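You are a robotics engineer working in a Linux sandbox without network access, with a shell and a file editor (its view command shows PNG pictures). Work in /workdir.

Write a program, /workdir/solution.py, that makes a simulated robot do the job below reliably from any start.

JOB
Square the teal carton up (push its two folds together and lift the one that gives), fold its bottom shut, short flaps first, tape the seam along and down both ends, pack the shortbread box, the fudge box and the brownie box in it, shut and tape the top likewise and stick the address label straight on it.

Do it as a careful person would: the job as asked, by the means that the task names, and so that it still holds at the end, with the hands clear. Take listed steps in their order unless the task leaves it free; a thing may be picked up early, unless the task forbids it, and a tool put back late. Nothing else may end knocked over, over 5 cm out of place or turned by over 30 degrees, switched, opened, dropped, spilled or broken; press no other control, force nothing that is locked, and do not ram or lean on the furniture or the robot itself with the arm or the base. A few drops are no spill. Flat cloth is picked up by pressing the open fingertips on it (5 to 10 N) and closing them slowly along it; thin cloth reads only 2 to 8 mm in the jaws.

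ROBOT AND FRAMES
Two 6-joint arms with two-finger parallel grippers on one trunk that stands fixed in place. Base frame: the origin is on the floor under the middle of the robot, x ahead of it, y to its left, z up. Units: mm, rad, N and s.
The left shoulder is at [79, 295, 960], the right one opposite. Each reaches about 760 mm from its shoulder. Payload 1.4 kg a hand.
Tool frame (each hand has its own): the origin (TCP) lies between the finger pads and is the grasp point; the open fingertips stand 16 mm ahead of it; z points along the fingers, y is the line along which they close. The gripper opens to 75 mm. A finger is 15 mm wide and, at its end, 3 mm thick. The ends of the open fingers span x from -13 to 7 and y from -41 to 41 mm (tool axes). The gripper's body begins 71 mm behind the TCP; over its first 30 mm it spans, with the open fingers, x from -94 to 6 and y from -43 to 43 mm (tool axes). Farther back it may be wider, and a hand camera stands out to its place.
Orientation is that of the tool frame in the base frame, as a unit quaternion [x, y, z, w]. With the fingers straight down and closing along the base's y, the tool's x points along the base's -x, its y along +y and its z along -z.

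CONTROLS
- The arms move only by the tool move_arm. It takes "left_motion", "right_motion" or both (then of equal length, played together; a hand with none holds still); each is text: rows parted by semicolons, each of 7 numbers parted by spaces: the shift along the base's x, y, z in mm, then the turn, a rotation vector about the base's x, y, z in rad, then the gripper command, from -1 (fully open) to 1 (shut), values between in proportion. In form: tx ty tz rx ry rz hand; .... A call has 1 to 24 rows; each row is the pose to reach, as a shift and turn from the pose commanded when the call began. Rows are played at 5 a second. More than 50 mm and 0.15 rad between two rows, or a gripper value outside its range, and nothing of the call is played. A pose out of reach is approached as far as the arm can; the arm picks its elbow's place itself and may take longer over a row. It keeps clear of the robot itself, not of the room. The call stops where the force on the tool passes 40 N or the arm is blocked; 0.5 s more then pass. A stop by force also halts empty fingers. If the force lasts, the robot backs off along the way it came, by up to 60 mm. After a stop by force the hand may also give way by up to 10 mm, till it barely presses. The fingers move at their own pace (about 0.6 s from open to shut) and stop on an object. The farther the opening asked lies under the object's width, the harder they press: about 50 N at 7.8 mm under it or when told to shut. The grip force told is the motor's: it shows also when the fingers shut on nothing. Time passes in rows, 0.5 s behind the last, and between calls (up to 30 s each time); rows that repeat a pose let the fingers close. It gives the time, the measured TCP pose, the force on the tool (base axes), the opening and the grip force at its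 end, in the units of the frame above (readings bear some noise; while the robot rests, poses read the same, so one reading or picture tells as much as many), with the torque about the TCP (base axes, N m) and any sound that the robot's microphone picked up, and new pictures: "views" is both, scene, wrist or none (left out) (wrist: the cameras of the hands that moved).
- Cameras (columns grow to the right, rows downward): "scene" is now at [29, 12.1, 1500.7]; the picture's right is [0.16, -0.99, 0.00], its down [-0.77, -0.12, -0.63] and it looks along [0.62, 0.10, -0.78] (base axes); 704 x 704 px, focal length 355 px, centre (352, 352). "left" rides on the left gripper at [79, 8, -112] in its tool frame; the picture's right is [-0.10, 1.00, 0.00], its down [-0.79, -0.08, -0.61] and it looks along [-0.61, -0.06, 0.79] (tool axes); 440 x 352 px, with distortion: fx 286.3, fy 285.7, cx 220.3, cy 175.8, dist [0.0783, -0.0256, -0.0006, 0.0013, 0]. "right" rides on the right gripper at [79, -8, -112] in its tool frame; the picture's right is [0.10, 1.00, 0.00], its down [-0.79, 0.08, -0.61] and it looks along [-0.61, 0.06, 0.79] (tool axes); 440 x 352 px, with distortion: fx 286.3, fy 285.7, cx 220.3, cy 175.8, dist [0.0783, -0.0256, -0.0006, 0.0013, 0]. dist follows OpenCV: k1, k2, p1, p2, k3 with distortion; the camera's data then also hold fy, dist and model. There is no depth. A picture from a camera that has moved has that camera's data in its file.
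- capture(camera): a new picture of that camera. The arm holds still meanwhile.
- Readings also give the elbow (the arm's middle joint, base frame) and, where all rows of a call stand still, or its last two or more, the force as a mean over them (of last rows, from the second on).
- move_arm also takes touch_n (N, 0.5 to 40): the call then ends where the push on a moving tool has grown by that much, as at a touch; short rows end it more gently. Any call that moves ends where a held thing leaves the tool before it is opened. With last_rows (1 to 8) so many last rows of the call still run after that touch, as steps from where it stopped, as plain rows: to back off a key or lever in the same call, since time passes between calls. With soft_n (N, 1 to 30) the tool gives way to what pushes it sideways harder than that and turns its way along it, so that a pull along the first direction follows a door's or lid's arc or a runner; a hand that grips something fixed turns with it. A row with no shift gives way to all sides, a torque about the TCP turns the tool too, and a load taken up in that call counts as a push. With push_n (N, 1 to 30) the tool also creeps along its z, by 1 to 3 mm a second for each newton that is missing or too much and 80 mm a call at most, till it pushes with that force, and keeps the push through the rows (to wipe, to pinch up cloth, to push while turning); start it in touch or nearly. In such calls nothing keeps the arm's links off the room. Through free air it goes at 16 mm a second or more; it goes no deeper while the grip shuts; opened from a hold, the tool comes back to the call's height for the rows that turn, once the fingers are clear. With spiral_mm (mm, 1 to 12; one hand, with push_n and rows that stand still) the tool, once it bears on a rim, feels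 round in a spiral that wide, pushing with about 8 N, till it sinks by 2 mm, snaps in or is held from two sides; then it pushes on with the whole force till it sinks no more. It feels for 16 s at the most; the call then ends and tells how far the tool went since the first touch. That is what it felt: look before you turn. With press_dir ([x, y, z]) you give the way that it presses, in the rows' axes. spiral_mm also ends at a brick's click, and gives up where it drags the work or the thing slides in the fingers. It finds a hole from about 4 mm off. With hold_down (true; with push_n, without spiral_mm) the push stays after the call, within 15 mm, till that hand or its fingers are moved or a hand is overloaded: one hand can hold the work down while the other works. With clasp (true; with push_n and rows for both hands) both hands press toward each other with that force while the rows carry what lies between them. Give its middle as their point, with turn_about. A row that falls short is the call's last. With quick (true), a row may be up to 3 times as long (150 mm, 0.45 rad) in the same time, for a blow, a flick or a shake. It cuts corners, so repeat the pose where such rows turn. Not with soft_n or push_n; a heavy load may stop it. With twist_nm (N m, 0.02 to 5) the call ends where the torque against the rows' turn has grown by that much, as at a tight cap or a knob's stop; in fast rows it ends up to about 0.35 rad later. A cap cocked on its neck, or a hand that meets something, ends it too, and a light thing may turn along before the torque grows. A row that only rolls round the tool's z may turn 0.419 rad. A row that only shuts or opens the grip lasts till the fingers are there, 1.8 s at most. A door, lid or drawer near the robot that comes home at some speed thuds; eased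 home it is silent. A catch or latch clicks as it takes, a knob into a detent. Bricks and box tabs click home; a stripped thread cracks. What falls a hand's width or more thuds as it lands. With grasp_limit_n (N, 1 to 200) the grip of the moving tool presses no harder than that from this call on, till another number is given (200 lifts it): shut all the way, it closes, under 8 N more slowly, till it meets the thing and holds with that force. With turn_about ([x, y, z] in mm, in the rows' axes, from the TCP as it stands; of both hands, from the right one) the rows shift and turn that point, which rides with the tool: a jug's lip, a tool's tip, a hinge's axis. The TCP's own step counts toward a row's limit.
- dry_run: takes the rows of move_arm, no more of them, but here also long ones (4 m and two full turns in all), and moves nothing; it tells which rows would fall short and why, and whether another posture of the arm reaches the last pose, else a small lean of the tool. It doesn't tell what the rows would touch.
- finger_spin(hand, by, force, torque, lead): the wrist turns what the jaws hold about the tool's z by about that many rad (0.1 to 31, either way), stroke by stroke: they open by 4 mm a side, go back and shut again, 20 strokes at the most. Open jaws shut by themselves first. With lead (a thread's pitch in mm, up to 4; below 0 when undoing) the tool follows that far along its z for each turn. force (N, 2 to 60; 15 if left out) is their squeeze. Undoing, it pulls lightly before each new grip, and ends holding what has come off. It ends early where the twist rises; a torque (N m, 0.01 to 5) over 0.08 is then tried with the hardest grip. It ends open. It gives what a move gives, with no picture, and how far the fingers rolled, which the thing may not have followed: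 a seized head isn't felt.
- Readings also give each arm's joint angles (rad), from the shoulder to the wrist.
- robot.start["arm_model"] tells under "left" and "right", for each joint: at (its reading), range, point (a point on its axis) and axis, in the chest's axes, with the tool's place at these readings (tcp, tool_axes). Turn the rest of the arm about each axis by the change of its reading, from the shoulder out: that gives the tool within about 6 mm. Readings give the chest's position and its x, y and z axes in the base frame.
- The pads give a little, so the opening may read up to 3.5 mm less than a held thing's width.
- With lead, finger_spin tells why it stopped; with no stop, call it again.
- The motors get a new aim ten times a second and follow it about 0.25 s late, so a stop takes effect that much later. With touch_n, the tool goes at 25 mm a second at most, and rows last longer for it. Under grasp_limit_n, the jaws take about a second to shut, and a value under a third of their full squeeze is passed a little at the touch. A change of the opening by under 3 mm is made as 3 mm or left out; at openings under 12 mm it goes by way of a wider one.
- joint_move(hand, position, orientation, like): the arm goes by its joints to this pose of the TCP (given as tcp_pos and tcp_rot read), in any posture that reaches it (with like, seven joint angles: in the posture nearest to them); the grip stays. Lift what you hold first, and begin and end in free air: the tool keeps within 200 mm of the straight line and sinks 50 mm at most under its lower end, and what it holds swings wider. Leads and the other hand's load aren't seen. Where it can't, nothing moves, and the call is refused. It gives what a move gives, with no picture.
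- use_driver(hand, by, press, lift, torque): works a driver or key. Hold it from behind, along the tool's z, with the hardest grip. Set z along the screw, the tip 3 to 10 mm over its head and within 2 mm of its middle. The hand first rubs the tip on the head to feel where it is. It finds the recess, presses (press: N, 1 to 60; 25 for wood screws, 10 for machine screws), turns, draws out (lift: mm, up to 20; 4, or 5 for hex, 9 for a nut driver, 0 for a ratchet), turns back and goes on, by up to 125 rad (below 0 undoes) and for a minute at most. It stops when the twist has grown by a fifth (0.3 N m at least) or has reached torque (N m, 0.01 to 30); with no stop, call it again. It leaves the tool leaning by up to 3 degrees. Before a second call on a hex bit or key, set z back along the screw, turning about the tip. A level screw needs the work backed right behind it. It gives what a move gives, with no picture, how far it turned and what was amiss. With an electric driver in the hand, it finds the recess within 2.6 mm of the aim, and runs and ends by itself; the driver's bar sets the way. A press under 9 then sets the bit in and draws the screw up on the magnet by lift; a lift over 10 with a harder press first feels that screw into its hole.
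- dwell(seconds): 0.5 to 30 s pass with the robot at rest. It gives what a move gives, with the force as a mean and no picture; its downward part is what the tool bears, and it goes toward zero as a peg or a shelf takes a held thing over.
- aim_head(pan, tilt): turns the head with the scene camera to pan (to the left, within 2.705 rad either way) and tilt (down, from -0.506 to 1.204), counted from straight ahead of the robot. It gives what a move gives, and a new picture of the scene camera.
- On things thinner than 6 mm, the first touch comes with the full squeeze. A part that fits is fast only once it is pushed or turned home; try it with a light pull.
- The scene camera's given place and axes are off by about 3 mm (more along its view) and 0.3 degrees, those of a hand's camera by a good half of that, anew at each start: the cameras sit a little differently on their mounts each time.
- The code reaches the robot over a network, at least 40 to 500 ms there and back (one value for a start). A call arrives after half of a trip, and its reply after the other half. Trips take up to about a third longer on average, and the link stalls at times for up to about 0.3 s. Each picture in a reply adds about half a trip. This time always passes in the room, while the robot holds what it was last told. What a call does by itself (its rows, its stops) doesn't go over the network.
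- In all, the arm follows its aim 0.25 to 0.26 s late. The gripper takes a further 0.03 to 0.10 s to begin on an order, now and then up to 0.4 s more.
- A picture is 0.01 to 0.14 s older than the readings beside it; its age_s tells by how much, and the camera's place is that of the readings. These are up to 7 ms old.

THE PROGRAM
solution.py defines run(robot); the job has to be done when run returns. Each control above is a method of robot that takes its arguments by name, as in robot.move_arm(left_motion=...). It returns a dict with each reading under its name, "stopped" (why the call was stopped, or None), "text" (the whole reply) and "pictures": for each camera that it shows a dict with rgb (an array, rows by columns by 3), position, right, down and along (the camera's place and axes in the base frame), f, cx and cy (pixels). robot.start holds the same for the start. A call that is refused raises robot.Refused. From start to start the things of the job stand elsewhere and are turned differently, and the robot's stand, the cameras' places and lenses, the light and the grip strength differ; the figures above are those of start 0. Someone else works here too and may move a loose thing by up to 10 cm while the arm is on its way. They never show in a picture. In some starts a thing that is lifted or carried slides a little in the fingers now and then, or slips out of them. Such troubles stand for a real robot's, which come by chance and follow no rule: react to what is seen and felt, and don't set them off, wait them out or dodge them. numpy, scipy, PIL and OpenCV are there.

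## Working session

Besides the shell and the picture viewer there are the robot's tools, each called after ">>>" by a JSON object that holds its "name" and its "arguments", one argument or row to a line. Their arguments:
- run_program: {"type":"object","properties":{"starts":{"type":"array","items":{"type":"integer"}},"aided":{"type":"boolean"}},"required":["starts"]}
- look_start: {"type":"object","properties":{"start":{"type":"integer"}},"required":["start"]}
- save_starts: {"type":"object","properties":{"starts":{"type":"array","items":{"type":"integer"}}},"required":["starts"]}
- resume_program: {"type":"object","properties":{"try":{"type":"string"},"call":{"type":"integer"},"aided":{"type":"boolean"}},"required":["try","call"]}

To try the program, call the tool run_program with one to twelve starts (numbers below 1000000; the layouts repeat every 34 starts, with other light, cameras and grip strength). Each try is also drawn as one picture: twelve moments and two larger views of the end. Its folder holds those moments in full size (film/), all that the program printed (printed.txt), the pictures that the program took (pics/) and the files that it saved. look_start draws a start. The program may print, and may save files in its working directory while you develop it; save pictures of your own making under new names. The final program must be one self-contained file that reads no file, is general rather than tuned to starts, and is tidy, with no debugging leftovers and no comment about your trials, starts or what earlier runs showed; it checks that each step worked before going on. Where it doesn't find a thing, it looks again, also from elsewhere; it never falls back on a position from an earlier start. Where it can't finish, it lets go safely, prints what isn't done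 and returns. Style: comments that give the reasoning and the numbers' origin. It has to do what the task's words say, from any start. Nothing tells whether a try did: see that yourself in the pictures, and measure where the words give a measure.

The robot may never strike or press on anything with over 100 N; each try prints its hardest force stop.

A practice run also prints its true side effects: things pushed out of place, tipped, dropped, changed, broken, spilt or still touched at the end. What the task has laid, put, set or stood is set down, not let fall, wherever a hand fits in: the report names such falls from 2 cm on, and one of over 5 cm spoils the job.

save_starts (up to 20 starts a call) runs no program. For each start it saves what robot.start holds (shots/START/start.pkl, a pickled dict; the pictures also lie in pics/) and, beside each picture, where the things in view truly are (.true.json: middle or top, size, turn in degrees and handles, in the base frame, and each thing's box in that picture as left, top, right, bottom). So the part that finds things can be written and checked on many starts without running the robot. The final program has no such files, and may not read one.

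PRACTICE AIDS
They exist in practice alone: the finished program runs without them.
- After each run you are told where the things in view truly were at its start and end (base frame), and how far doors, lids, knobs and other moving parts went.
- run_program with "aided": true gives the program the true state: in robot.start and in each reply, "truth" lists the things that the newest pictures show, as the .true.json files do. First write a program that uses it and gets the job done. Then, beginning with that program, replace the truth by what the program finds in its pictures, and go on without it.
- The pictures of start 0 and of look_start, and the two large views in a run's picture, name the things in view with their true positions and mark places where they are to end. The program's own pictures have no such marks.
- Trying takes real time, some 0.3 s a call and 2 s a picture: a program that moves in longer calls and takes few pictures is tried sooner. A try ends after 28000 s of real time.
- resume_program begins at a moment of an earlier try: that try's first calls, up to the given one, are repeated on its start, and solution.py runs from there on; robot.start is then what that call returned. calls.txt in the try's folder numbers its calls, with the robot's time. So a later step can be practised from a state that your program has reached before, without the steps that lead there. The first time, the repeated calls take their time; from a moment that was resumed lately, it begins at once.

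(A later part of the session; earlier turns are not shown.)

```bash
cd /workdir; wc -l v2/*.py; ls tmp | head -100; cat tmp/mk.sh
```

```text
   196 v2/a_geo.py
   351 v2/b_arms.py
    37 v2/c1.py
   138 v2/c_things.py
   431 v2/d_eyes.py
   344 v2/e_steps.py
   253 v2/f_tape.py
   126 v2/g_pack.py
   848 v2/h_job.py
    15 v2/i_run.py
     5 v2/r1.py
    17 v2/r2.py
     6 v2/r3.py
    11 v2/r4.py
    20 v2/r5.py
    12 v2/r6.py
    12 v2/r7.py
    20 v2/r8.py
    15 v2/r9.py
    83 v2/x_dev.py
   130 v2/y1.py
    90 v2/y2.py
   127 v2/z_dev.py
  3287 total
a.png
a.txt
alltruth.py
b.txt
bench.py
cal_074_start24.pkl
cal_074_start45.pkl
cal_074_start9.pkl
cal_075_start24.pkl
cal_075_start39.pkl
cal_075_start48.pkl
cal_075_start65.pkl
cases.pkl
col.py
col2.py
crop.py
d_eyes.bak
e1.py
e2.py
ev.py
ev.sh
ev0.pkl
ev1.pkl
evs.py
fake.py
fake2.py
fr.py
g1.py
guard.pkl
gun.pkl
jump.py
k1.py
kin0.py
last.sh
lay.py
lay2.py
layouts.pkl
leaf.py
lg.sh
lib2.py
lk.py
look.py
m0.png
m1.png
m2.png
mark.pkl
mark_bent.pkl
mark_down.pkl
mark_end.pkl
mark_free.pkl
mark_grip.pkl
mark_gun.pkl
mark_held.pkl
mark_label.pkl
mark_laid.pkl
mark_long.pkl
mark_packed.pkl
mark_pinched.pkl
mark_relayed.pkl
mark_short.pkl
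mark_sq.pkl
mark_steady.pkl
mark_stood.pkl
mark_taped.pkl
mark_top.pkl
mark_upright.pkl
mk.sh
mk2.sh
mkl.sh
mkset.py
mont.py
o1
o1.txt
o2
o2.txt
o3.txt
obs.pkl
old_roll.py
out.sh
p1.py
p1b.py
p2.py
p3.py
p4.py
perview.pkl
perview2.pkl
pnp.pkl
pnp.py
pnp2.py
pnplib.py
pr.py
pr2.py
s.png
s1.png
s2.png
s_084_start11.png
s_084_start8.png
set.pkl
sh.py
sheet.py
#!/bin/bash
# mk.sh [upto] [markfile] [extra]
cd /workdir; cat v2/[a-h]_*.py v2/z_dev.py $3 > solution.py
echo "UPTO=${1:-99}" >> solution.py
if [ -n "$2" ]; then python3 -c "print('MARK=%r'%open('$2','rb').read())" >> solution.py; fi
python3 -m py_compile solution.py
```

```bash
cd /workdir; cat v2/h_job.py
```

```text
# ----------------------------------------------------------------- the job

# At rest the hands are out to the sides, and the scene camera sees the whole table.
REST = {hand: Key(*forward(hand, vec(1.15 * SIDE[hand], -0.1, 1.7, 1.1, 0, 0))) for hand in HANDS}
UNKNOWN = Block((600, 0, TABLE + 45), np.eye(3), (800, 1600, 90))  # whatever may lie on the table


class Job:
    def __init__(self, robot):
        self.arms = Arms(robot)
        self.eyes = Eyes(self.arms)
        self.edge = self.c = self.station = self.gun_home = self.gun_work = None
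        self.keep_clear = []  # where no box may lie
        self.places = {}  # x, y and yaw of what lies on the table
        self.packed = {}  # toward which end of the carton each box lies
        self.carried = {}  # for a hand that has lifted a box or the gun: its name and the grip's key

    # ---- moving about

    def things(self, *but):
        return [leaflets(self.edge)] + [b for name, place in self.places.items() if name not in but for b in solid(name, place)]

    def blocks(self, *but):
        return self.things(*but) + self.c.blocks()

    def park(self, *hands, blocks=()):
        goals = {hand: REST[hand] for hand in hands or HANDS if norm(self.arms.goal[hand].p - REST[hand].p) > 1}
        if goals:
            travel(self.arms, self.blocks() + list(blocks), **goals)
        for hand in set(goals) & set(self.arms.stopped):
            self.arms.resume(hand)

    def reach(self, blocks=None, held=None, **goals):
        """Take hands to their keys, with the other one at rest."""
        for hand in set(HANDS) - set(goals):
            self.park(hand)
        travel(self.arms, blocks or self.blocks(), held, **goals)
        self.arms.settle(*goals)

    def put_back(self, hand):
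        """What is in the jaws is set down where it was taken."""
        name, grip = self.carried[hand]
        held = gun_held() if name == 'tape gun' else box_held(box_at(name, *self.places[name]), grip)
        travel(self.arms, self.blocks(name), {hand: held}, **{hand: grip.but(70 * Z)})
        self.arms.move(10, **{hand: [grip.but(10 * Z), grip, grip.but(weight=0)]})
        free = grip.but(weight=0, width=min(75, self.arms.opening(hand) + 26))
        del self.carried[hand]
        self.arms.move(20, **{hand: [free] * 3 + [free.but(90 * Z)]})

    def let_go(self):
        """What is still in the jaws is put back; empty hands relax, open and draw back by the first way that is free."""
        arms = self.arms
        for hand in HANDS:
            for _ in range(3):
                with suppress(Trouble):
                    if hand in self.carried:
                        arms.move(**{hand: [arms.goal[hand].but(width=0)] * 7})
                        if arms.opening(hand) < 15:
                            del self.carried[hand]
                        else:
                            self.put_back(hand)
            if hand in self.carried:
                raise Trouble('the %s could not be put back' % self.carried[hand][0])
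            if norm(arms.goal[hand].p - REST[hand].p) > 1:
                key = Key(*arms.pose(hand), min(75, arms.opening(hand) + 25))
                try:
                    arms.move(12, **{hand: [key] * 3})
                except Trouble:  # where the robot aims now is in doubt
                    arms.restart(hand, key.width)
                    arms.resume(hand)
                for way in [part * unit(way) for part in (60, 30) for way in (Z / 2 - key.R[:, 2], Z, -key.R[:, 2], X + Z)]:
                    with suppress(Trouble):
                        arms.move(12, **{hand: key.but(way)})
                        break

    def attempt(self, step, *args, look=None, tries=4):
        """A step that went wrong is begun anew, after a fresh look."""
        for turn in range(tries):
            try:
                if turn:
                    self.let_go()
                    (look or self.see_carton)()
                return step(*args)
            except Trouble as trouble:
                if turn == tries - 1:
                    raise
                print('trying again:', trouble)

    def hold(self, hand, width, what, askew=0):
        """Check that the jaws have shut on something so thick; the pads give by up to 3.5 mm."""
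        if not max(width - 6, 1) < self.arms.opening(hand) < width + 3 + askew:
            raise Trouble('the %s is not in the jaws' % what)

    # ---- looking

    def look_at(self, x, y, height, distance, avoid=(), blocks=()):
        at, blocks = vec(x, y, TABLE + height), self.blocks() + [UNKNOWN, *blocks]
        hand, key = plan_look(at, distance, blocks, self.c.blocks() if self.c.turns and height < 100 else [], avoid)
        self.reach(blocks, **{hand: key})
        return self.eyes.look(hand)

    def locate(self, name):
        """The scene camera suggests where a thing lies, and a hand's camera confirms it; else that one searches the table.

        Glare may wash a thing out or fake one, so a doubtful sight counts only if one from elsewhere agrees.
        """
        model, _, height, size, _, turn = LOOKS[name]
        last = [(self.places.pop(name), 0.5)] if name in self.places else []
        self.park(blocks=[UNKNOWN])
        guesses, sights = find(self.eyes.look(), name, self.edge)[:3] + last, []
        sweep = [(self.edge + x, y) for y in (150, -100, -350, -550) for x in (100, 280)]
        while len(sights) < 16 and (guesses or sweep):
            guesses = [g for g in guesses if sum(norm((place - g[0])[:2]) < 30 for place, *_ in sights) < (3 if g[1] > 0.4 else 1)]
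            guesses.sort(key=lambda g: g[1])
            if guesses and (guesses[-1][1] > 0.35 or len(sweep) in (0, 8) and not sights):
                guess = guesses.pop()[0]
                earlier = [sight for sight in sights if norm((sight[0] - guess)[:2]) < 30]
                view = self.look_at(*guess[:2], height, 200 + 1.2 * size, [eye for *_, eye in earlier])
                place, share = fit(view, model, guess, 30, turn if name in BOXES else 0.3)
                share *= view.coverage(model(*place))
                if name == 'tape gun' and view.coverage(handle_parts(*place)) > 0.5:  # the round roll fits at any yaw
                    share = min(share, 0.3 + fit(view, handle_parts, place, 8, 0.05)[1])
                agreeing = [(good, other) for other, good, _ in earlier if min(good, share) > 0.4 and norm((other - place)[:2]) < 8]
                if share > 0.7 or agreeing:
                    self.places[name] = max(agreeing + [(share, place)], key=lambda sight: sight[0])[1]
                    return
                sights.append((place if share > 0.4 else guess, share, view.eye))
                guesses += [(place, share)] * bool(share > 0.4)
            elif sweep:
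                view = self.look_at(*sweep.pop(0), height, 330)
            else:
                break
            guesses += find(view, name, self.edge)[:1]
        place, share, _ = max(sights, key=lambda sight: sight[1], default=(None, 0, None))
        if share < 0.45:
            raise Trouble('the %s was not found' % name)
        self.places[name] = place

    def look_again(self, hand, name, span=20, turn=0.15):
        """From just before the grip, where the arm's errors are nearly those of the grip itself."""
        model, view = handle_parts if name == 'tape gun' else LOOKS[name][0], self.eyes.look(hand)
        place, share = fit(view, model, self.places[name], span, turn)
        # Glare may wash out most of a thing, but the rest would hardly fit just there by chance.
        if share < (0.25 if norm((place - self.places[name])[:2]) < 12 else 0.45):
            raise Trouble('the %s has moved' % name)
        self.places[name] = place

    def watch(self, view):
        """Someone else may move a loose thing: one that shows better elsewhere is located anew, and a box put out of the way."""
        for name in [name for name in (*BOXES, 'tape gun') if name in self.places]:
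            model, here = LOOKS[name][0], self.places[name]
            there, share = fit(view, model, here, 110, 0.5)
            if norm((there - here)[:2]) > 20 and share * view.coverage(model(*there)) > max(0.3, fit(view, model, here, 10, 0.1)[1] + 0.2):
                self.places[name] = there
                self.locate(name)
                if name in BOXES:
                    self.clear_away(name, self.keep_clear)
                else:
                    self.gun_to_work()
                self.park()
                return True
        return False

    def see_carton(self, *states):
        """Find the carton near where it should be, in the one of these states that fits best."""
        states = states or [self.c]
        self.park(blocks=[b for c in states for b in c.blocks()])
        view = self.eyes.look()
        for span, turn in ((30, 0.2), (140, 0.7)):
            c, share = likeliest(view, states, span, turn)
            if share > 0.65:
                break
        if share < 0.5:
            self.c = states[0]
            raise Trouble('the carton does not look as it should')
        self.c = c
        return self.see_carton() if self.watch(view) else view

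    def carton_unmoved(self):
        seen, share = fit_carton(self.eyes.look(), self.c, 12, 0.05)
        if share < 0.4 or norm(seen.middle - self.c.middle) > 10:
            raise Trouble('the carton has moved')

    def find_flat(self):
        travel(self.arms, [UNKNOWN], **REST)
        view = self.eyes.look()
        self.edge = table_edge(view)
        found = find(view, 'carton', self.edge)
        if not found or found[0][1] < 0.5:
            raise Trouble('the flat carton was not found')
        self.c = flat_at(*found[0][0])
        return view

    def calibrate(self, views, blocks, near):
        """The hands are read up to 6 degrees off; their cameras' views of the flat carton tell by how much."""
        for hand in HANDS:
            for key in calibration_keys(hand, self.c, blocks, near):
                self.reach(blocks, **{hand: key})
                views.append(self.eyes.look(hand))
        self.park(blocks=blocks)
        self.carton_unmoved()
        self.c, shares = self.eyes.calibrate(views, self.c)
        views[1:] = [view for view, share in zip(views[1:], shares[1:]) if share > 0.3]
        if min(sum(view.camera == hand for view in views) for hand in HANDS) < 3:
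            raise Trouble('the hands\' cameras disagree')

    def survey(self):
        self.arms.robot.aim_head(pan=-0.1, tilt=1.0)
        views = [self.find_flat()]
        self.calibrate(views, self.things() + [UNKNOWN], False)
        for place, _ in find(views[0], 'tray', self.edge)[:1]:
            self.places['tray'] = place
        for name in ('label', *BOXES, 'tape gun'):
            self.locate(name)
        self.calibrate(views, self.blocks(), True)
        self.see_carton()
        self.choose_station(-np.inf)
        self.gun_work = work_place(self.places['tape gun'], self.station, [leaflets(self.edge)] + disc((*self.station[:2], TABLE), 150, 400))
        self.choose_station(self.gun_work[1])

    def choose_station(self, gun_y):
        """The standing carton keeps off the leaflet, the label's feeder and the gun's nose.

        Where that brings it nearer to the robot it also goes to the right, so that the gun passes the robot's body.
        """
        x = min(max(self.edge + 145, STATION[0]), self.edge + DEPTH - 144)
        feeder = solid('label', self.places['label'])[0]
        for y in np.linspace(STATION[1] - 2 * max(0, STATION[0] - x), -190, 9):  # the left hand reaches no farther
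            if Carton(0, 0, best_yaw(x, y), 3, np.pi / 2).moved_to(vec(x, y)).gap(feeder) > 45:
                break
        y = max(y, gun_y + 300)
        self.station = vec(x, y, best_yaw(x, y))

    # ---- making room

    def slide(self, hand, keys, force):
        """Press on a thing and draw it along, till the joints' readings show that the hand has gone the whole way."""
        arms, down = self.arms, -force * Z
        arms.move(8, **{hand: [keys[0], keys[0].but(force=down)]})
        goal = arms.pose(hand)[0] + keys[-1].p - keys[0].p
        pull = 0.5 * force * unit(keys[-1].p - keys[0].p)  # card on the table rubs with about half of the load
        arms.move(8, **{hand: [key.but(force=down + pull) for key in keys[1:]]})
        for _ in range(4):
            miss = (goal - arms.pose(hand)[0]) * (1, 1, 0)
            if norm(miss) < 6 or miss @ pull < 0:
                break
            pull = pull + 0.06 * miss + 0.6 * unit(miss)
            arms.move(8, **{hand: [keys[-1].but(force=down + pull)] * 2})
        key = keys[-1].but(-miss)
        arms.move(12, **{hand: [key.but(force=down), key, key.but(40 * Z)]})

    def flat_stages(self, to):
        start, end = [vec(*c.middle[:2], c.yaw) for c in (self.c, to)]
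        return [flat_at(*place) for place in np.linspace(start, end, 5)]

    def slide_flat(self, to):
        stages = self.flat_stages(to)
        hand, keys, _ = plan_press([c.middle for c in stages], [c.yaw - self.c.yaw for c in stages], 75, self.things(), [(-1.2, 1.2)])
        self.reach(**{hand: keys[0].but(40 * Z + self.c.rise[2] * Z)})
        self.carton_unmoved()
        self.slide(hand, keys, 7)
        self.see_carton(to.but(flaps=self.c.flaps))

    def draw_nearer(self, name):
        """A box beyond the jaws' reach is raked toward the robot."""
        hand, v, _ = plan_rake(box_at(name, *self.places[name]), self.things(name))
        self.reach(**{hand: rake_keys(box_at(name, *self.places[name]), *v)[0]})
        self.look_again(hand, name)
        self.arms.move(6, **{hand: rake_keys(box_at(name, *self.places[name]), *v)[1:]})
        self.places[name] -= 40 * X
        self.locate(name)

    def grab(self, hand, name, grip_of):
        """Take a box with 15 N, which doesn't dent it, and lift it just clear of the others."""
        self.reach(**{hand: grip_of(box_at(name, *self.places[name])).but(50 * Z)})
        self.look_again(hand, name)
        grip = grip_of(box_at(name, *self.places[name]))
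        self.arms.move(10, **{hand: [grip.but(40 * Z), grip]})
        self.arms.move(options=dict(grasp_limit_n=15), **{hand: [grip.but(width=0)] * 7})
        self.hold(hand, BOXES[name][1], name, askew=6)  # while it rubs on the table, it may not turn square into the jaws
        self.carried[hand] = [name, grip.but(width=0, weight=1.0)]
        self.arms.move(12, **{hand: grip.but(40 * Z, width=0, weight=1.0)})
        self.hold(hand, BOXES[name][1], name)

    def relay(self, name, keep_clear):
        """Put a box out of the way, if possible where the right hand can take it for packing."""
        blocks, corner = self.blocks(name), (self.edge, self.places['tape gun'][1] - 40)
        plan = plan_relay(box_at(name, *self.places[name]), name, blocks, corner, keep_clear)
        if not plan:
            return self.draw_nearer(name)
        _, hand, way, v, spot = plan
< truncated lines 294-547 >
...self.centre)
        for wall in HANDS:
            self.bend_to(wall, rad(20))
        self.attempt(lambda: (self.centre(2), self.fold_short()))
        self.attempt(self.centre)
        self.bend_long()

    def bend_long(self):
        """The long flaps have to lean in so far that the open jaws can straddle both."""
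        for wall in long_walls(self.c)[::-1]:
            self.bend_to(wall, rad(36))

    # ---- taping

    def grip_gun(self, key):
        self.arms.move(15, right=[key.but(up * Z, width=48, weight=0) for up in (50, 0)])
        self.arms.jaws('right', 0, grasp_limit_n=200)
        self.hold('right', HANDLE.size[1], 'tape gun')
        if self.gun_home is None:
            self.gun_home = self.places['tape gun']

    def pivot_gun(self, to):
        self.reach(right=plan_pivot(self.places['tape gun'], to, self.blocks('tape gun'))[0][0].but(70 * Z, width=48))
        before = self.places['tape gun']
        self.look_again('right', 'tape gun')
        # The handle's ends hardly show from here, so only what is seen across it counts.
        along = heading(before[2])
        self.places['tape gun'] -= ((self.places['tape gun'] - before) @ along) * along
        keys = plan_pivot(self.places['tape gun'], to, self.blocks('tape gun'))[0]
        self.grip_gun(keys[0])
        self.arms.move(20, right=keys)
        self.arms.jaws('right', 48)
        self.arms.move(right=keys[-1].but(80 * Z, width=48))
        self.places['tape gun'] = to

    def move_gun(self, to):
        for name in BOXES:
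            if name in self.places and self.meets(name, self.gun_room(to)):
                self.clear_away(name, self.keep_clear + self.gun_room(to))
        self.attempt(self.pivot_gun, to, look=lambda: self.locate('tape gun'))

    def gun_to_work(self):
        if self.gun_work is not None and norm((self.places['tape gun'] - self.gun_work) / (25, 25, 0.2)) > 1:
            self.move_gun(self.gun_work)

    def take_gun(self):
        self.gun_to_work()
        self.reach(right=gun_key(*gun_at(*self.places['tape gun'])).but(80 * Z, width=48, weight=0))
        self.look_again('right', 'tape gun')
        key = gun_key(*gun_at(*self.places['tape gun']))
        self.grip_gun(key)
        self.carried['right'] = ['tape gun', key]
        self.arms.move(18, right=[key.but(weight=2.5)] + [key.but(up * Z) for up in (10, 20, 100)])
        travel(self.arms, self.blocks('tape gun'), {'right': gun_held()}, right=tape_key(self.c, vec(-WALL - 50, 0, -LEG), rad(80)))
        self.hold('right', HANDLE.size[1], 'tape gun')

    def shut_long(self):
        """The left hand's two fingertips straddle both long flaps, press them down and keep them there."""
        arms, things = self.arms, self.things('tape gun')
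        travel(arms, self.blocks('tape gun'), left=plan_seam(self.c, things)[0].but(40 * Z, force=ZERO))
        arms.settle('left')
        seen, share = fit_carton(self.eyes.look('left'), self.c, 15, 0.05)
        if share > 0.6:
            self.c = seen
        if np.ptp(long_edges(self.c)) > 66:
            raise Trouble('the long flaps stand too far apart')
        keys = plan_seam(self.c, things)
        arms.move(10, left=keys[0].but(28 * Z, force=ZERO))
        arms.settle('left')
        arms.move(10, left=keys[0].but(force=ZERO))
        arms.move(8, left=keys)
        view, sunk = self.eyes.look(), keys[-1].p[2] - arms.pose('left')[0][2]
        seen, share = fit_carton(view, folded(self.c, WALLS, np.pi / 2), 25, 0.1)
        if share < 0.45 or abs(sunk - 5) > 12 or stands_up(view, seen) > 0.6:
            raise Trouble('the long flaps are not shut')
        self.c = seen

    def run_tape(self):
        """Up the right end, along the seam and down the left end; the roller's touches tell where the faces are.

        Tells whether the tape was heard to unroll on all three, and the roller kept to its way.
        """
        arms, c, things = self.arms, self.c, self.things('tape gun')
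        roller, first, press = Roller(arms, c), rad(85), -5 * Z
        for push in (3.5, 4.5, 5.5):
            for gap in (15, 6):
                roller.go(-WALL - gap, -LEG, first, free='xz')
            roller.go(-WALL, -LEG, first, push * X, 'z')
            start = roller.place()[0]
            roller.go(start, -25, first, push * X, 'z')
            roller.go(start, -2, first, push * X)
            if roller.has_heard('rip'):
                break
            roller.go(-WALL - 15, -2, first)
        else:
            raise Trouble('the tape does not stick')
        # It is lifted round the corner, since pressing on that would push the carton away.
        roller.go(start - 1, -2, first)
        for x, z, force in ((0, 18, ZERO), (16, 18, ZERO), (16, ROLLER, press / 2), (16, ROLLER, press)):
            roller.go(start + x, z, first + x / 460, force, 'x')
        for x, pitch in ((-75, 95), (-45, 105)):
            roller.go(x, ROLLER, rad(pitch), press, 'x')
        # The tape holds the flaps now; the left hand makes way, and steadies the carton against the tape's pull.
        off = arms.goal['left'].but(force=ZERO)
        roller.insist(8, left=[off, off.but(30 * Z)])
        steady = plan_steady(c, things)[0]
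        off = steady.but(force=ZERO)
        travel(arms, things + c.blocks(), left=off.but(25 * Z))
        roller.insist(6, left=[off, steady])
        end, roller.skew = start + 2 * WALL, gun_skew(c)
        for x, pitch in ((0, rad(118)), (40, rad(132)), (75, LAST_PITCH)):
            roller.go(x, ROLLER, pitch, press, 'x')
        top = roller.place()[2] - ROLLER
        roller.go(end - 24, ROLLER, LAST_PITCH, press)
        good = roller.has_heard('rip') and abs(top) < 10 and abs(roller.place()[1]) < 12
        for x, z, free in ((-22, 15, 'x'), (4, 15, 'xz'), (4, -10, 'xz')):
            roller.go(end + x, top + z, LAST_PITCH, free=free)
        for z in (-10, -18, -26):
            roller.go(end, top + z, LAST_PITCH, -2.5 * X, 'z')
            wall = roller.place()[0]
            roller.go(wall, top + z, LAST_PITCH, -4 * X, 'z')
            if roller.place()[2] < top - 2:
                break
            roller.go(end + 4, top + z, LAST_PITCH)  # it has climbed onto the lid
        end = wall
        for z in (-30, 2 - LEG):
            roller.go(end, top + z, LAST_PITCH, -4 * X)
        good = good and roller.has_heard('rip') and not roller.has_heard('snap') and roller.place()[2] < top + 15 - LEG
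        # Tipping the gun back brings its blade onto the tape.
        for pitch in rad([138, 130, 122, 114, 106]):
            roller.go(end, top + 2 - LEG, pitch, -4 * X)
            if roller.has_heard('snap'):
                break
        # The gun goes back over the carton, as far as the arm reaches, before the left hand lets go.
        back = next((x for x in range(-200, 0, 40) if solve('right', [tape_key(c, vec(x, 0, 70), rad(80))])[2][0] > 0.1), 0)
        with suppress(Trouble):
            roller.go(end + 10, -LEG, pitch + rad(8))
            roller.go(WALL + 40, -LEG, pitch + rad(8))
            roller.go(WALL + 40, 60, rad(110), step=15)
            roller.go(back, 70, rad(80), step=25)
            roller.insist(35, left=[off, off.but(30 * Z)])
            self.park('left')
        self.let_go()
        return good

    def tape(self):
        """A strip that doesn't both feel and look right gets a second one over it."""
        def look():
            self.see_carton(self.c, *[folded(self.c, long_walls(self.c), rad(angle)) for angle in (48, 90)])
            self.locate('tape gun')

        def strip():
            self.bend_long()
            self.take_gun()
            self.shut_long()
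            return self.run_tape(), taped(self.see_carton(), self.c)
        if not all(self.attempt(strip, look=look)) and not any(self.attempt(strip, look=look)):
            raise Trouble('the tape does not lie well')

    def put_gun_back(self):
        self.gun_work = None
        self.move_gun(self.gun_home)

    # ---- turning over and packing

    def see_tumbled(self, *states, most=3):
        """Lying and standing, the carton has nearly the same outline; a second view from elsewhere tells them apart."""
        self.park(blocks=[b for c in states for b in c.blocks()])
        view = self.eyes.look()
        for span, turn in ((90, 0.5), (190, 0.9)):
            fits = sorted([fit_carton(view, c, span, turn) for c in states], key=lambda fitted: -fitted[1])[:most]
            if fits[0][1] > 0.6:
                break
        side = self.look_at(*fits[0][0].middle[:2], 110, 380, [view.eye], [b for c, _ in fits for b in c.blocks()])
        self.c = max(fits, key=lambda fitted: fitted[1] + fit_carton(side, fitted[0], 12, 0.05)[1])[0]
        self.see_carton()

    def lay_down(self, to):
        arms, keys = self.arms, plan_lay_down(self.c, to, self.things())[0]
        self.reach(**{hand: k[0] for hand, k in keys.items()})
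        self.carton_unmoved()
        arms.move(8, **{hand: k[1:3] for hand, k in keys.items()})
        self.c = to
        arms.move(5, **{hand: k[3:7] for hand, k in keys.items()})
        arms.wait(1.5)
        if norm(arms.pose('left')[0] - arms.pose('right')[0]) < LONG - 15:
            raise Trouble('the carton slipped from between the hands')
        arms.move(4, **{hand: k[7] for hand, k in keys.items()})
        arms.move(8, **{hand: k[8:] for hand, k in keys.items()})

    def quarter_turn(self):
        c, (x, y, yaw) = self.c, self.station
        # It is laid with its open end toward the robot, where a hand gets at the upper flap, and well beside the label's feeder.
        feeder = solid('label', self.places['label'])[0].corners()[:, 1].min()
        lying = c.but(turns=2, yaw=-np.pi / 2).moved_to(vec(x + 10, min(y + 15, feeder - LONG / 2 - 40)))
        upright = c.but(turns=3, yaw=yaw).moved_to(self.station)
        if c.turns == 2:
            hand, keys, margin, _ = plan_upright(c, upright, self.things())
            if margin.min() > 5 or norm(c.middle - lying.middle) < 25 and abs(c.yaw - lying.yaw) < 0.2:
                return self.stand_upright(upright, hand, keys)
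        return c.turns == 3 or self.lay_down(lying)

    def stand_upright(self, to, hand, keys):
        self.grip_flap(hand, keys)
        self.arms.move(15, **{hand: keys[3:10]})
        self.c = to
        self.hold(hand, CARD, 'flap')
        self.arms.move(6, **{hand: keys[10]})
        self.arms.move(15, **{hand: keys[11:12] * 2 + keys[12:]})

    def turn_over(self):
        def look():
            self.see_tumbled(*[self.c.but(turns=turns).moved_to(self.c.middle) for turns in range(max(1, self.c.turns - 1), 4)])
        for _ in range(6):
            self.attempt(self.quarter_turn, look=look)
            look()
            if self.c.turns == 3:
                return
        raise Trouble('the carton did not turn over')

    def pack_box(self, name):
        arms, c = self.arms, self.c
        ends = [-self.packed['fudge box']] if name == 'brownie box' else [1, -1]
        for _ in range(4):
            box = box_at(name, *self.places[name])
            (take, end), v, margin = plan_pack(c, box, name, ends, self.things(name))
            if margin.min() > 5:
                break
            self.relay(name, disc(c.middle, 150, 400))
        self.grab('right', name, lambda box: pack_grip(box, name, take, *v))
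        keys = [k.but(weight=1.0) for k in pack_keys(c, name, end, *v)]
        travel(arms, self.blocks(name), {'right': box_held(box, pack_grip(box, name, take, *v))}, right=keys[0])
        arms.settle('right')
        self.hold('right', box.size[1], name)
        arms.move(10, right=keys[1:])
        if arms.pose('right')[0][2] > keys[-1].p[2] + 12:
            arms.move(10, right=keys[-2::-1])
            raise Trouble('the %s did not go down in the carton' % name)
        keys = [k.but(weight=0, width=box.size[1] + 7) for k in keys[::-1]]
        self.carried.clear()
        arms.move(12, right=keys[:1] * 4 + keys[1:])
        del self.places[name]
        self.packed[name] = end
        self.see_carton()

    def pack(self):
        self.attempt(self.centre)
        for name in BOXES:
            self.attempt(self.pack_box, name, look=lambda: (self.see_carton(), self.locate(name)))

    # ---- labelling

    def take_label(self):
        self.locate('label')
        label = label_at(*self.places['label'])
        side, dip, _ = plan_label(label, self.c, self.things('label') + solid('label', self.places['label'])[:1])
        key = pinch_key(label, side, dip)
        self.reach(left=key.but(-40 * key.R[:, 2]))
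        self.arms.move(8, left=key)
        self.arms.jaws('left', 0, grasp_limit_n=200)
        self.arms.move(6, left=peel_keys(label, key))
        return side

    def lay_label(self):
        side = self.take_label()
        keys = lay_keys(self.c, side, LAYING)
        self.reach(held={'left': vec([[0, 0, z, 25] for z in (25, 60)])}, left=keys[0])
        self.arms.move(5, left=keys[1:])
        keys = [k.but(width=10) for k in lay_keys(self.c, side, ((78, 8), (100, 10), (120, 50)))]
        self.arms.move(5, left=keys[:1] * 3 + keys[1:])
        return self.see_label()

    def see_label(self):
        """Where the label lies on the lid."""
        view, aim = self.see_carton(), label_place(self.c)

        def label(x, y, yaw):
            return Block((x, y, aim.middle[2]), spin(2, yaw), aim.size)
        for _ in range(2):
            place, share = fit(view, lambda *v: [(label(*v), 'white', '')], vec(*aim.middle[:2], self.c.yaw), 40, 0.5)
            if share > 0.65:  # the shiny tape alone fits up to a half
                return label(*place)
            view = self.look_at(*aim.middle[:2], aim.middle[2] - TABLE, 260, [view.eye])
        raise Trouble('the label is not on the carton')

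    def stick_label(self):
        label = self.attempt(self.lay_label)
        points = [label.at(x, 0, 0) for x in (30, 0, -30)]
        hand, keys, _ = plan_press(points, [0] * 3, 26, self.things(), [(self.c.yaw - 0.3, self.c.yaw + 0.3)], ['left'])
        self.reach(**{hand: keys[0].but(30 * Z)})
        for key in keys:
            self.arms.move(8, **{hand: [key.but(15 * Z), key, key.but(force=-6 * Z), key.but(force=-6 * Z), key, key.but(15 * Z)]})
        askew = abs(np.degrees(azimuth(self.see_label().R[:, 0]) - self.c.yaw))
        self.park()
        if askew > 8:
            raise Trouble('the label sticks askew by %d degrees' % askew)

    def steps(self):
        return [('look the table over', lambda: self.attempt(self.survey, look=self.find_flat, tries=3)), ('make room', self.make_room), ('square the carton up', self.square),
                ('fold the bottom', self.fold), ('tape the bottom', self.tape), ('turn the carton over', self.turn_over),
                ('pack the boxes', self.pack), ('fold the top', self.fold), ('tape the top', self.tape),
                ('put the tape gun back', self.put_gun_back), ('stick the label on', self.stick_label)]
```

```bash
cd /workdir; sed -n 290,550p v2/h_job.py
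```

```text
        plan = plan_relay(box_at(name, *self.places[name]), name, blocks, corner, keep_clear)
        if not plan:
            return self.draw_nearer(name)
        _, hand, way, v, spot = plan
        self.grab(hand, name, lambda box: pick_key(box, way, *v))
        put = box_key(spot, way, *v[:2]).but(weight=1.0)
        travel(self.arms, blocks, {hand: box_held(spot, put)}, **{hand: put.but(45 * Z)})
        self.arms.move(8, **{hand: [put, put.but(weight=0, force=-Z)]})
        self.hold(hand, BOXES[name][1], name)
        free = put.but(weight=0, width=75)
        self.carried.clear()
        self.arms.move(15, **{hand: [free] * 4 + [free.but(45 * Z)]})
        self.places[name] = vec(*spot.middle[:2], azimuth(spot.R[:, 0]))
        return self.look_again(hand, name, 35, 0.4)

    def meets(self, name, blocks):
        box = box_at(name, *self.places[name])
        outline = vec([box.at(x, y, 0) for x in np.linspace(-0.5, 0.5, 4) * box.size[0] for y in (-26, 26)]) * (1, 1, 0) + TABLE * Z
        return any(b.distance(outline).min() < 4 for b in blocks)

    def clear_away(self, name, blocks):
        for _ in range(5):
            self.attempt(lambda: self.meets(name, blocks) and self.relay(name, blocks), look=lambda: self.locate(name))

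    def gun_room(self, to):
        """What the gun sweeps on its way there."""
        return [b for place in np.linspace(self.places['tape gun'], to, 4) for b in solid('tape gun', place)]

    def flat_place(self):
        """Where both hands get at the flat carton: square to the table, or turned so that the left hand passes the label's feeder."""
        x, y, _ = self.station
        things = [leaflets(self.edge), *solid('label', self.places['label']), *solid('tape gun', self.gun_work)]
        square, turned = [flat_at(min(x, 475, self.edge + DEPTH - corner), max(self.gun_work[1] + 290, y - 75, -235), rad(yaw))
                          for yaw, corner in ((-90, 142), (-71, 188))]

        def ease(flat):
            return min(8, merit(plan_swing(with_flap(flat, RAISED), things)[2]))
        return max(square, turned, key=ease)

    def make_room(self):
        """The gun makes way, the flat carton is laid where both hands get at it, and no box stays where that is going to move."""
        (x, y, _), flat = self.station, self.flat_place()
        # The hands need room to the left of the flat carton and in front of it; behind the standing one they don't reach.
        self.keep_clear = disc((x, y, TABLE), 165, 200) + self.gun_room(self.gun_work) + [
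            Block(flat.middle, flat.R, (425, 270, 200)), Block(flat.middle - 150 * flat.R[:, 1], flat.R, (220, 130, 200)),
            Block((x + 150, y, TABLE), np.eye(3), (300, 320, 200))]
        self.gun_to_work()
        slides = 0
        for _ in range(12):
            # Pressed by two fingertips, the carton follows only roughly; after two tries, less will do.
            laid = norm(self.c.middle - flat.middle) < 16 + 7 * slides and abs(self.c.yaw - flat.yaw) < rad(7 + 3 * slides)
            swept = [] if laid else [Block(c.middle, c.R, (362, 255, 200)) for c in self.flat_stages(flat)[1:]]
            in_way = [name for name in BOXES if self.meets(name, swept or self.keep_clear)]
            if in_way:
                self.clear_away(in_way[0], swept + self.keep_clear)
                self.see_carton()
            elif swept:
                self.attempt(self.slide_flat, flat)
                slides += 1
            else:
                return
        raise Trouble('there is no room for the carton')

    # ---- squaring up

    def pry_flap(self):
        """Under the edge of the upper bottom flap there is a gap of 5 mm: the lower finger feels for it and hooks in."""
        arms, c = self.arms, with_flap(self.c, 0)
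        self.reach(**{hand: k[0] for hand, k in plan_pry(c, self.things())[0].items()})
        seen, share = fit_carton(self.eyes.look('right'), self.c, 15, 0.05)
        if share < 0.5:
            raise Trouble('the carton has moved')
        c = with_flap(seen, 0)
        keys = plan_pry(c, self.things())[0]
        R, ahead, edge = keys['right'][0].R, c.R[:, 1], flap_edge(c, 0)

        def low(p, force=ZERO, width=PRY_WIDTH):
            return lower_finger(p, R, width, force)

        def tip():
            return arms.pose('right')[0] - low(ZERO).p
        hold, aim = keys['left'][1], (edge - 32 * ahead) * (1, 1, 0) + TABLE * Z
        arms.move(20, left=hold.but(10 * Z, force=ZERO), right=low(aim + 15 * Z))
        arms.move(6, left=hold, right=[low(aim + 2 * Z), low(aim - 4 * Z, -Z)])
        # The table gives the height. Rubbing on it the finger would jam, so it creeps up to the gap in the air, steered by the readings.
        level = tip()[2] + 4
        aim[2] = level + 2
        for _ in range(6):
            aim = aim + 4 * ahead
            arms.move(right=[low(aim)] * 2)
            aim[2] += np.clip(0.8 * (level - tip()[2]), -2, 3)
        arms.move(4, right=low(aim + 17 * ahead))
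        hooked = tip()
        up = level - TABLE - 6
        arms.move(5, right=[low(hooked, 2 * ahead), low(hooked + 3 * Z, 2.5 * ahead + Z)])
        # The pad clings to the edge. Wedging it deeper would shove the carton, so it lifts till the flap takes a set.
        way = unit(Z + 0.5 * ahead)
        for _ in range(12):
            angle = np.arcsin(np.clip(((tip() - hooked)[2] - 5) / FLAP, 0, 1))
            if angle > rad(31):
                break
            arms.move(right=[low(tip() + 4 * way, np.clip(arms.push('right') @ way + 1, 2.5, 8) * way)] * 2)
        if arms.push('right') @ way < 2:
            raise Trouble('the finger slipped off the flap')
        arms.wait(4)
        shift = np.clip((tip() - flap_edge(c, angle)) @ ahead - 5, -8, 20) * ahead + (up - 2) * Z
        inside = [low(shift + flap_edge(c, rad(10)) + depth * R[:, 2]) for depth in (4, 17)]
        shutting = [low(shift + flap_edge(c, rad(20)) + 18 * R[:, 2], 2 * way, width) for width in (PRY_WIDTH, 18, 4)]
        bend, further, loose, away = [k.but(shift) for k in keys['right'][3:]]
        arms.move(6, right=inside)
        arms.move(6, dict(grasp_limit_n=45), right=shutting + [bend] * 4)
        self.hold('right', CARD + 4, 'flap')
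        # Held bent for some seconds, the flap stays up by itself.
        arms.move(10, right=further)
        arms.wait(6)
        off = hold.but(force=ZERO)
        arms.move(12, right=[loose.but(width=0)] * 2 + [loose] * 2 + [away])
        arms.move(12, left=[off, off.but(40 * Z)])
        self.see_carton(with_flap(c, RAISED), with_flap(c, RAISED / 2))
        if -self.c.flaps[BOTTOM, 'back'] < ENOUGH:
            raise Trouble('the flap did not stay up')

    def swing(self):
        """The left hand pushes its fold toward the other one, which the right hand lifts by the flap next to it."""
        arms = self.arms
        if self.c.shear < rad(15) and -self.c.flaps[BOTTOM, 'back'] < ENOUGH:
            self.pry_flap()
        c = self.c
        swing, side, _ = plan_swing(c, self.things())
        keys, entry, (dip, skew) = swing_keys(c, swing, side), entry_keys(c, *swing[3:5], side), swing[3:5]
        first = keys['left'][0].but(force=ZERO)
        self.reach(left=first.but(40 * Z), right=entry[0])
        self.carton_unmoved()
        arms.move(8, left=[first.but(10 * Z), first, first.but(force=-6 * Z * (c.shear < rad(15)))])
        arms.move(10, dict(grasp_limit_n=45), right=entry[1:] + entry[-1:] * 4)
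        self.hold('right', CARD + 2, 'flap')
        arms.move(10, **keys)
        self.hold('right', CARD, 'flap')
        # The folds spring back, so they are bent well past square and held there.
        self.c = c = swing_stages(with_flap(c, 0), swing)[-1]
        keys, off = overbend_keys(c, dip, skew, side), arms.goal['left'].but(force=ZERO)
        arms.move(10, left=off, right=keys[0])
        arms.move(left=[off.but(10 * Z - 45 * off.R[:, 2]), off.but(60 * Z - 130 * off.R[:, 2])])
        self.park('left')
        arms.move(10, right=keys[1:])
        arms.wait(8)
        self.c = c = c.but(shear=np.pi / 2)
        key = flap_key(c, dip, skew, side)
        arms.move(10, right=key)
        self.hold('right', CARD, 'flap')
        if fit_carton(self.eyes.look(), with_flap(c, dip), 40, 0.3)[1] < 0.3:
            arms.move(10, right=entry[-1].but(10 * Z))
            raise Trouble('the carton did not open')
        self.stand(key, dip, skew, side)

    def square(self):
        def look():
            """A carton that has left the jaws may lie more or less open, or stand already."""
            lying = self.c.but(turns=0, yaw=-np.pi / 2 if self.c.turns else self.c.yaw, flaps=None)
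            states = [with_flap(lying.but(shear=rad(shear)), RAISED) for shear in (2, 25, 45, 65, 85)] + [lying.but(shear=rad(2))]
            self.see_tumbled(*[c.moved_to(self.c.middle) for c in states + [lying.but(turns=1, shear=rad(85), yaw=self.station[2])]])
            if self.c.shear < rad(20):
                self.make_room()
        self.attempt(lambda: self.c.turns or self.swing(), look=look, tries=5)

    def stand(self, key, dip, skew, side):
        arms, (x, y, yaw) = self.arms, self.station
        for yaw in yaw - rad([0, 12, 24]):  # the wrist may not roll the whole way
            to = self.c.but(turns=1, yaw=yaw + np.pi).moved_to(vec(x, y))
            keys = stand_keys(self.c, key, to, dip, skew, side)
            if solve('right', keys)[2].min() > 0.15:
                break
        arms.move(25, right=keys[:-1])
        arms.move(8, right=keys[-1])
        key = keys[-1].but(force=ZERO, width=50)
        arms.move(15, right=[key.but(width=0), key.but(width=30), key, key.but(-90 * key.R[:, 2])])
        # Half a turn later the carton looks the same, but the flap that was held is now that of the near wall.
        c = folded(to.but(yaw=yaw), ['front'], -0.55 * dip)
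        self.see_carton(*[c.but(shear=rad(shear)).moved_to(to.middle) for shear in (88, 78)])

    # ---- folding

    def grip_flap(self, hand, keys):
        self.reach(**{hand: keys[0]})
        self.carton_unmoved()
        self.arms.move(15, dict(grasp_limit_n=45), **{hand: keys[1:2] + keys[2:3] * 5})
        self.hold(hand, CARD, 'flap')

    def centre(self, slack=1):
        """The standing carton is drawn to the station by a flap."""
        to = self.c.but(yaw=self.station[2]).moved_to(self.station)
        for _ in range(3):
            if norm(self.c.middle - to.middle) < 18 * slack and abs(self.c.yaw - to.yaw) < rad(4) * slack:
                return
            hand, keys, *_ = plan_drag(self.c, to, self.things())
            self.grip_flap(hand, keys)
            self.arms.move(12, **{hand: keys[3:9]})
            self.arms.move(15, **{hand: [keys[9]] * 2 + keys[10:]})
            self.c = to.but(flaps=self.c.flaps)
            self.see_carton()

    def bend(self, wall):
        """A flap keeps 0.58 of the angle at which it was held for some seconds."""
        arms, c = self.arms, self.c
        hand, side, _, v = plan_bend(c, wall, self.things())
        keys = bend_keys(c, wall, v, side)
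        self.grip_flap(hand, keys)
        for key, angle in zip(keys[3:8], np.linspace(c.flaps[upper_end(c), wall], v[2], 6)[1:]):
            with suppress(Short):  # the wrist may be kept a little way off the robot's plate
                arms.move(12, **{hand: key})
            caught = norm(arms.pose(hand)[0] - key.p) > 18
            if caught:
                angle -= rad(12)
                break
        arms.wait(4 if wall in HANDS else 9)
        self.c = folded(c, [wall], max(0.58 * angle, c.flaps[upper_end(c), wall]))
        self.hold(hand, CARD, 'flap')
        rest, loose, away = bend_keys(c, wall, (*v[:2], self.c.flaps[upper_end(c), wall] / 0.58), side)[8:]
        arms.move(15, **{hand: [rest, loose, loose, away]})
        if caught:
            raise Trouble('a flap could not be bent')
        self.see_carton()

    def bend_to(self, wall, enough):
        def look():
            """Seen edge on, a flap's angle hardly shows; a hand's camera looks from the side."""
            self.see_tumbled(*[folded(self.c, [wall], rad(angle)) for angle in (-30, -5, 20, 45)], most=4)
        self.attempt(lambda: self.c.flaps[upper_end(self.c), wall] < enough and self.bend(wall), look=look)

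    def fold_short(self):
        """Both short flaps are pushed far into the carton, so that they come to rest level."""
        arms, c = self.arms, self.c
        v = plan_short(c, self.things())[0]
        self.reach(**{hand: short_key(c, hand, 0, 0, v) for hand in HANDS})
        self.carton_unmoved()
        push, aim, lever = np.full(2, SHORT_NM * 1000 / LEVER), np.full(2, rad(42)), np.full(2, LEVER)
        arms.move(10, **{hand: [short_key(c, hand, rad(24), 0, v), short_key(c, hand, aim[0], 0.8 * push[0], v)] for hand in HANDS})
        passed = [np.zeros(2)] * 4
        for turn in range(20):
            angle, reach = np.transpose([short_state(c, hand, arms.pose(hand)[0]) for hand in HANDS])
            passed.append(angle.copy())
            if ((angle > OVERBENT - rad(5)) | (angle < passed[-5] + rad(2))).all():  # the boxes may stop a flap a little sooner
                break
            if angle.mean() < rad(60):  # so far the pushes are mostly level, and any difference would slide the carton
                angle[:] = angle.mean()
            push = np.clip(push + 4 * (aim - angle) * (turn > 0), 2, np.where(angle > rad(125), 6, 9))
            aim, lever = np.minimum(angle + rad(13), OVERBENT), np.clip(lever + (LEVER - reach) / 2, 42, 75)
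            arms.move(10, **{hand: short_key(c, hand, aim[i], push[i], v, lever[i]) for i, hand in enumerate(HANDS)})
        arms.wait(8)
        keys = {hand: [short_key(c, hand, rad(a), 0, v) for a in (125, 100, 70)] for hand in HANDS}
        arms.move(20, **{hand: k + [k[-1].but(70 * Z)] for hand, k in keys.items()})
        if angle.min() < rad(110):
            raise Trouble('a short flap did not go down')
        self.c = folded(c, HANDS, np.pi / 2).but(shear=np.pi / 2).moved_to(c.middle)
        self.see_carton()

    def fold(self):
        self.attempt(self.centre)
        for wall in HANDS:
            self.bend_to(wall, rad(20))
        self.attempt(lambda: (self.centre(2), self.fold_short()))
```

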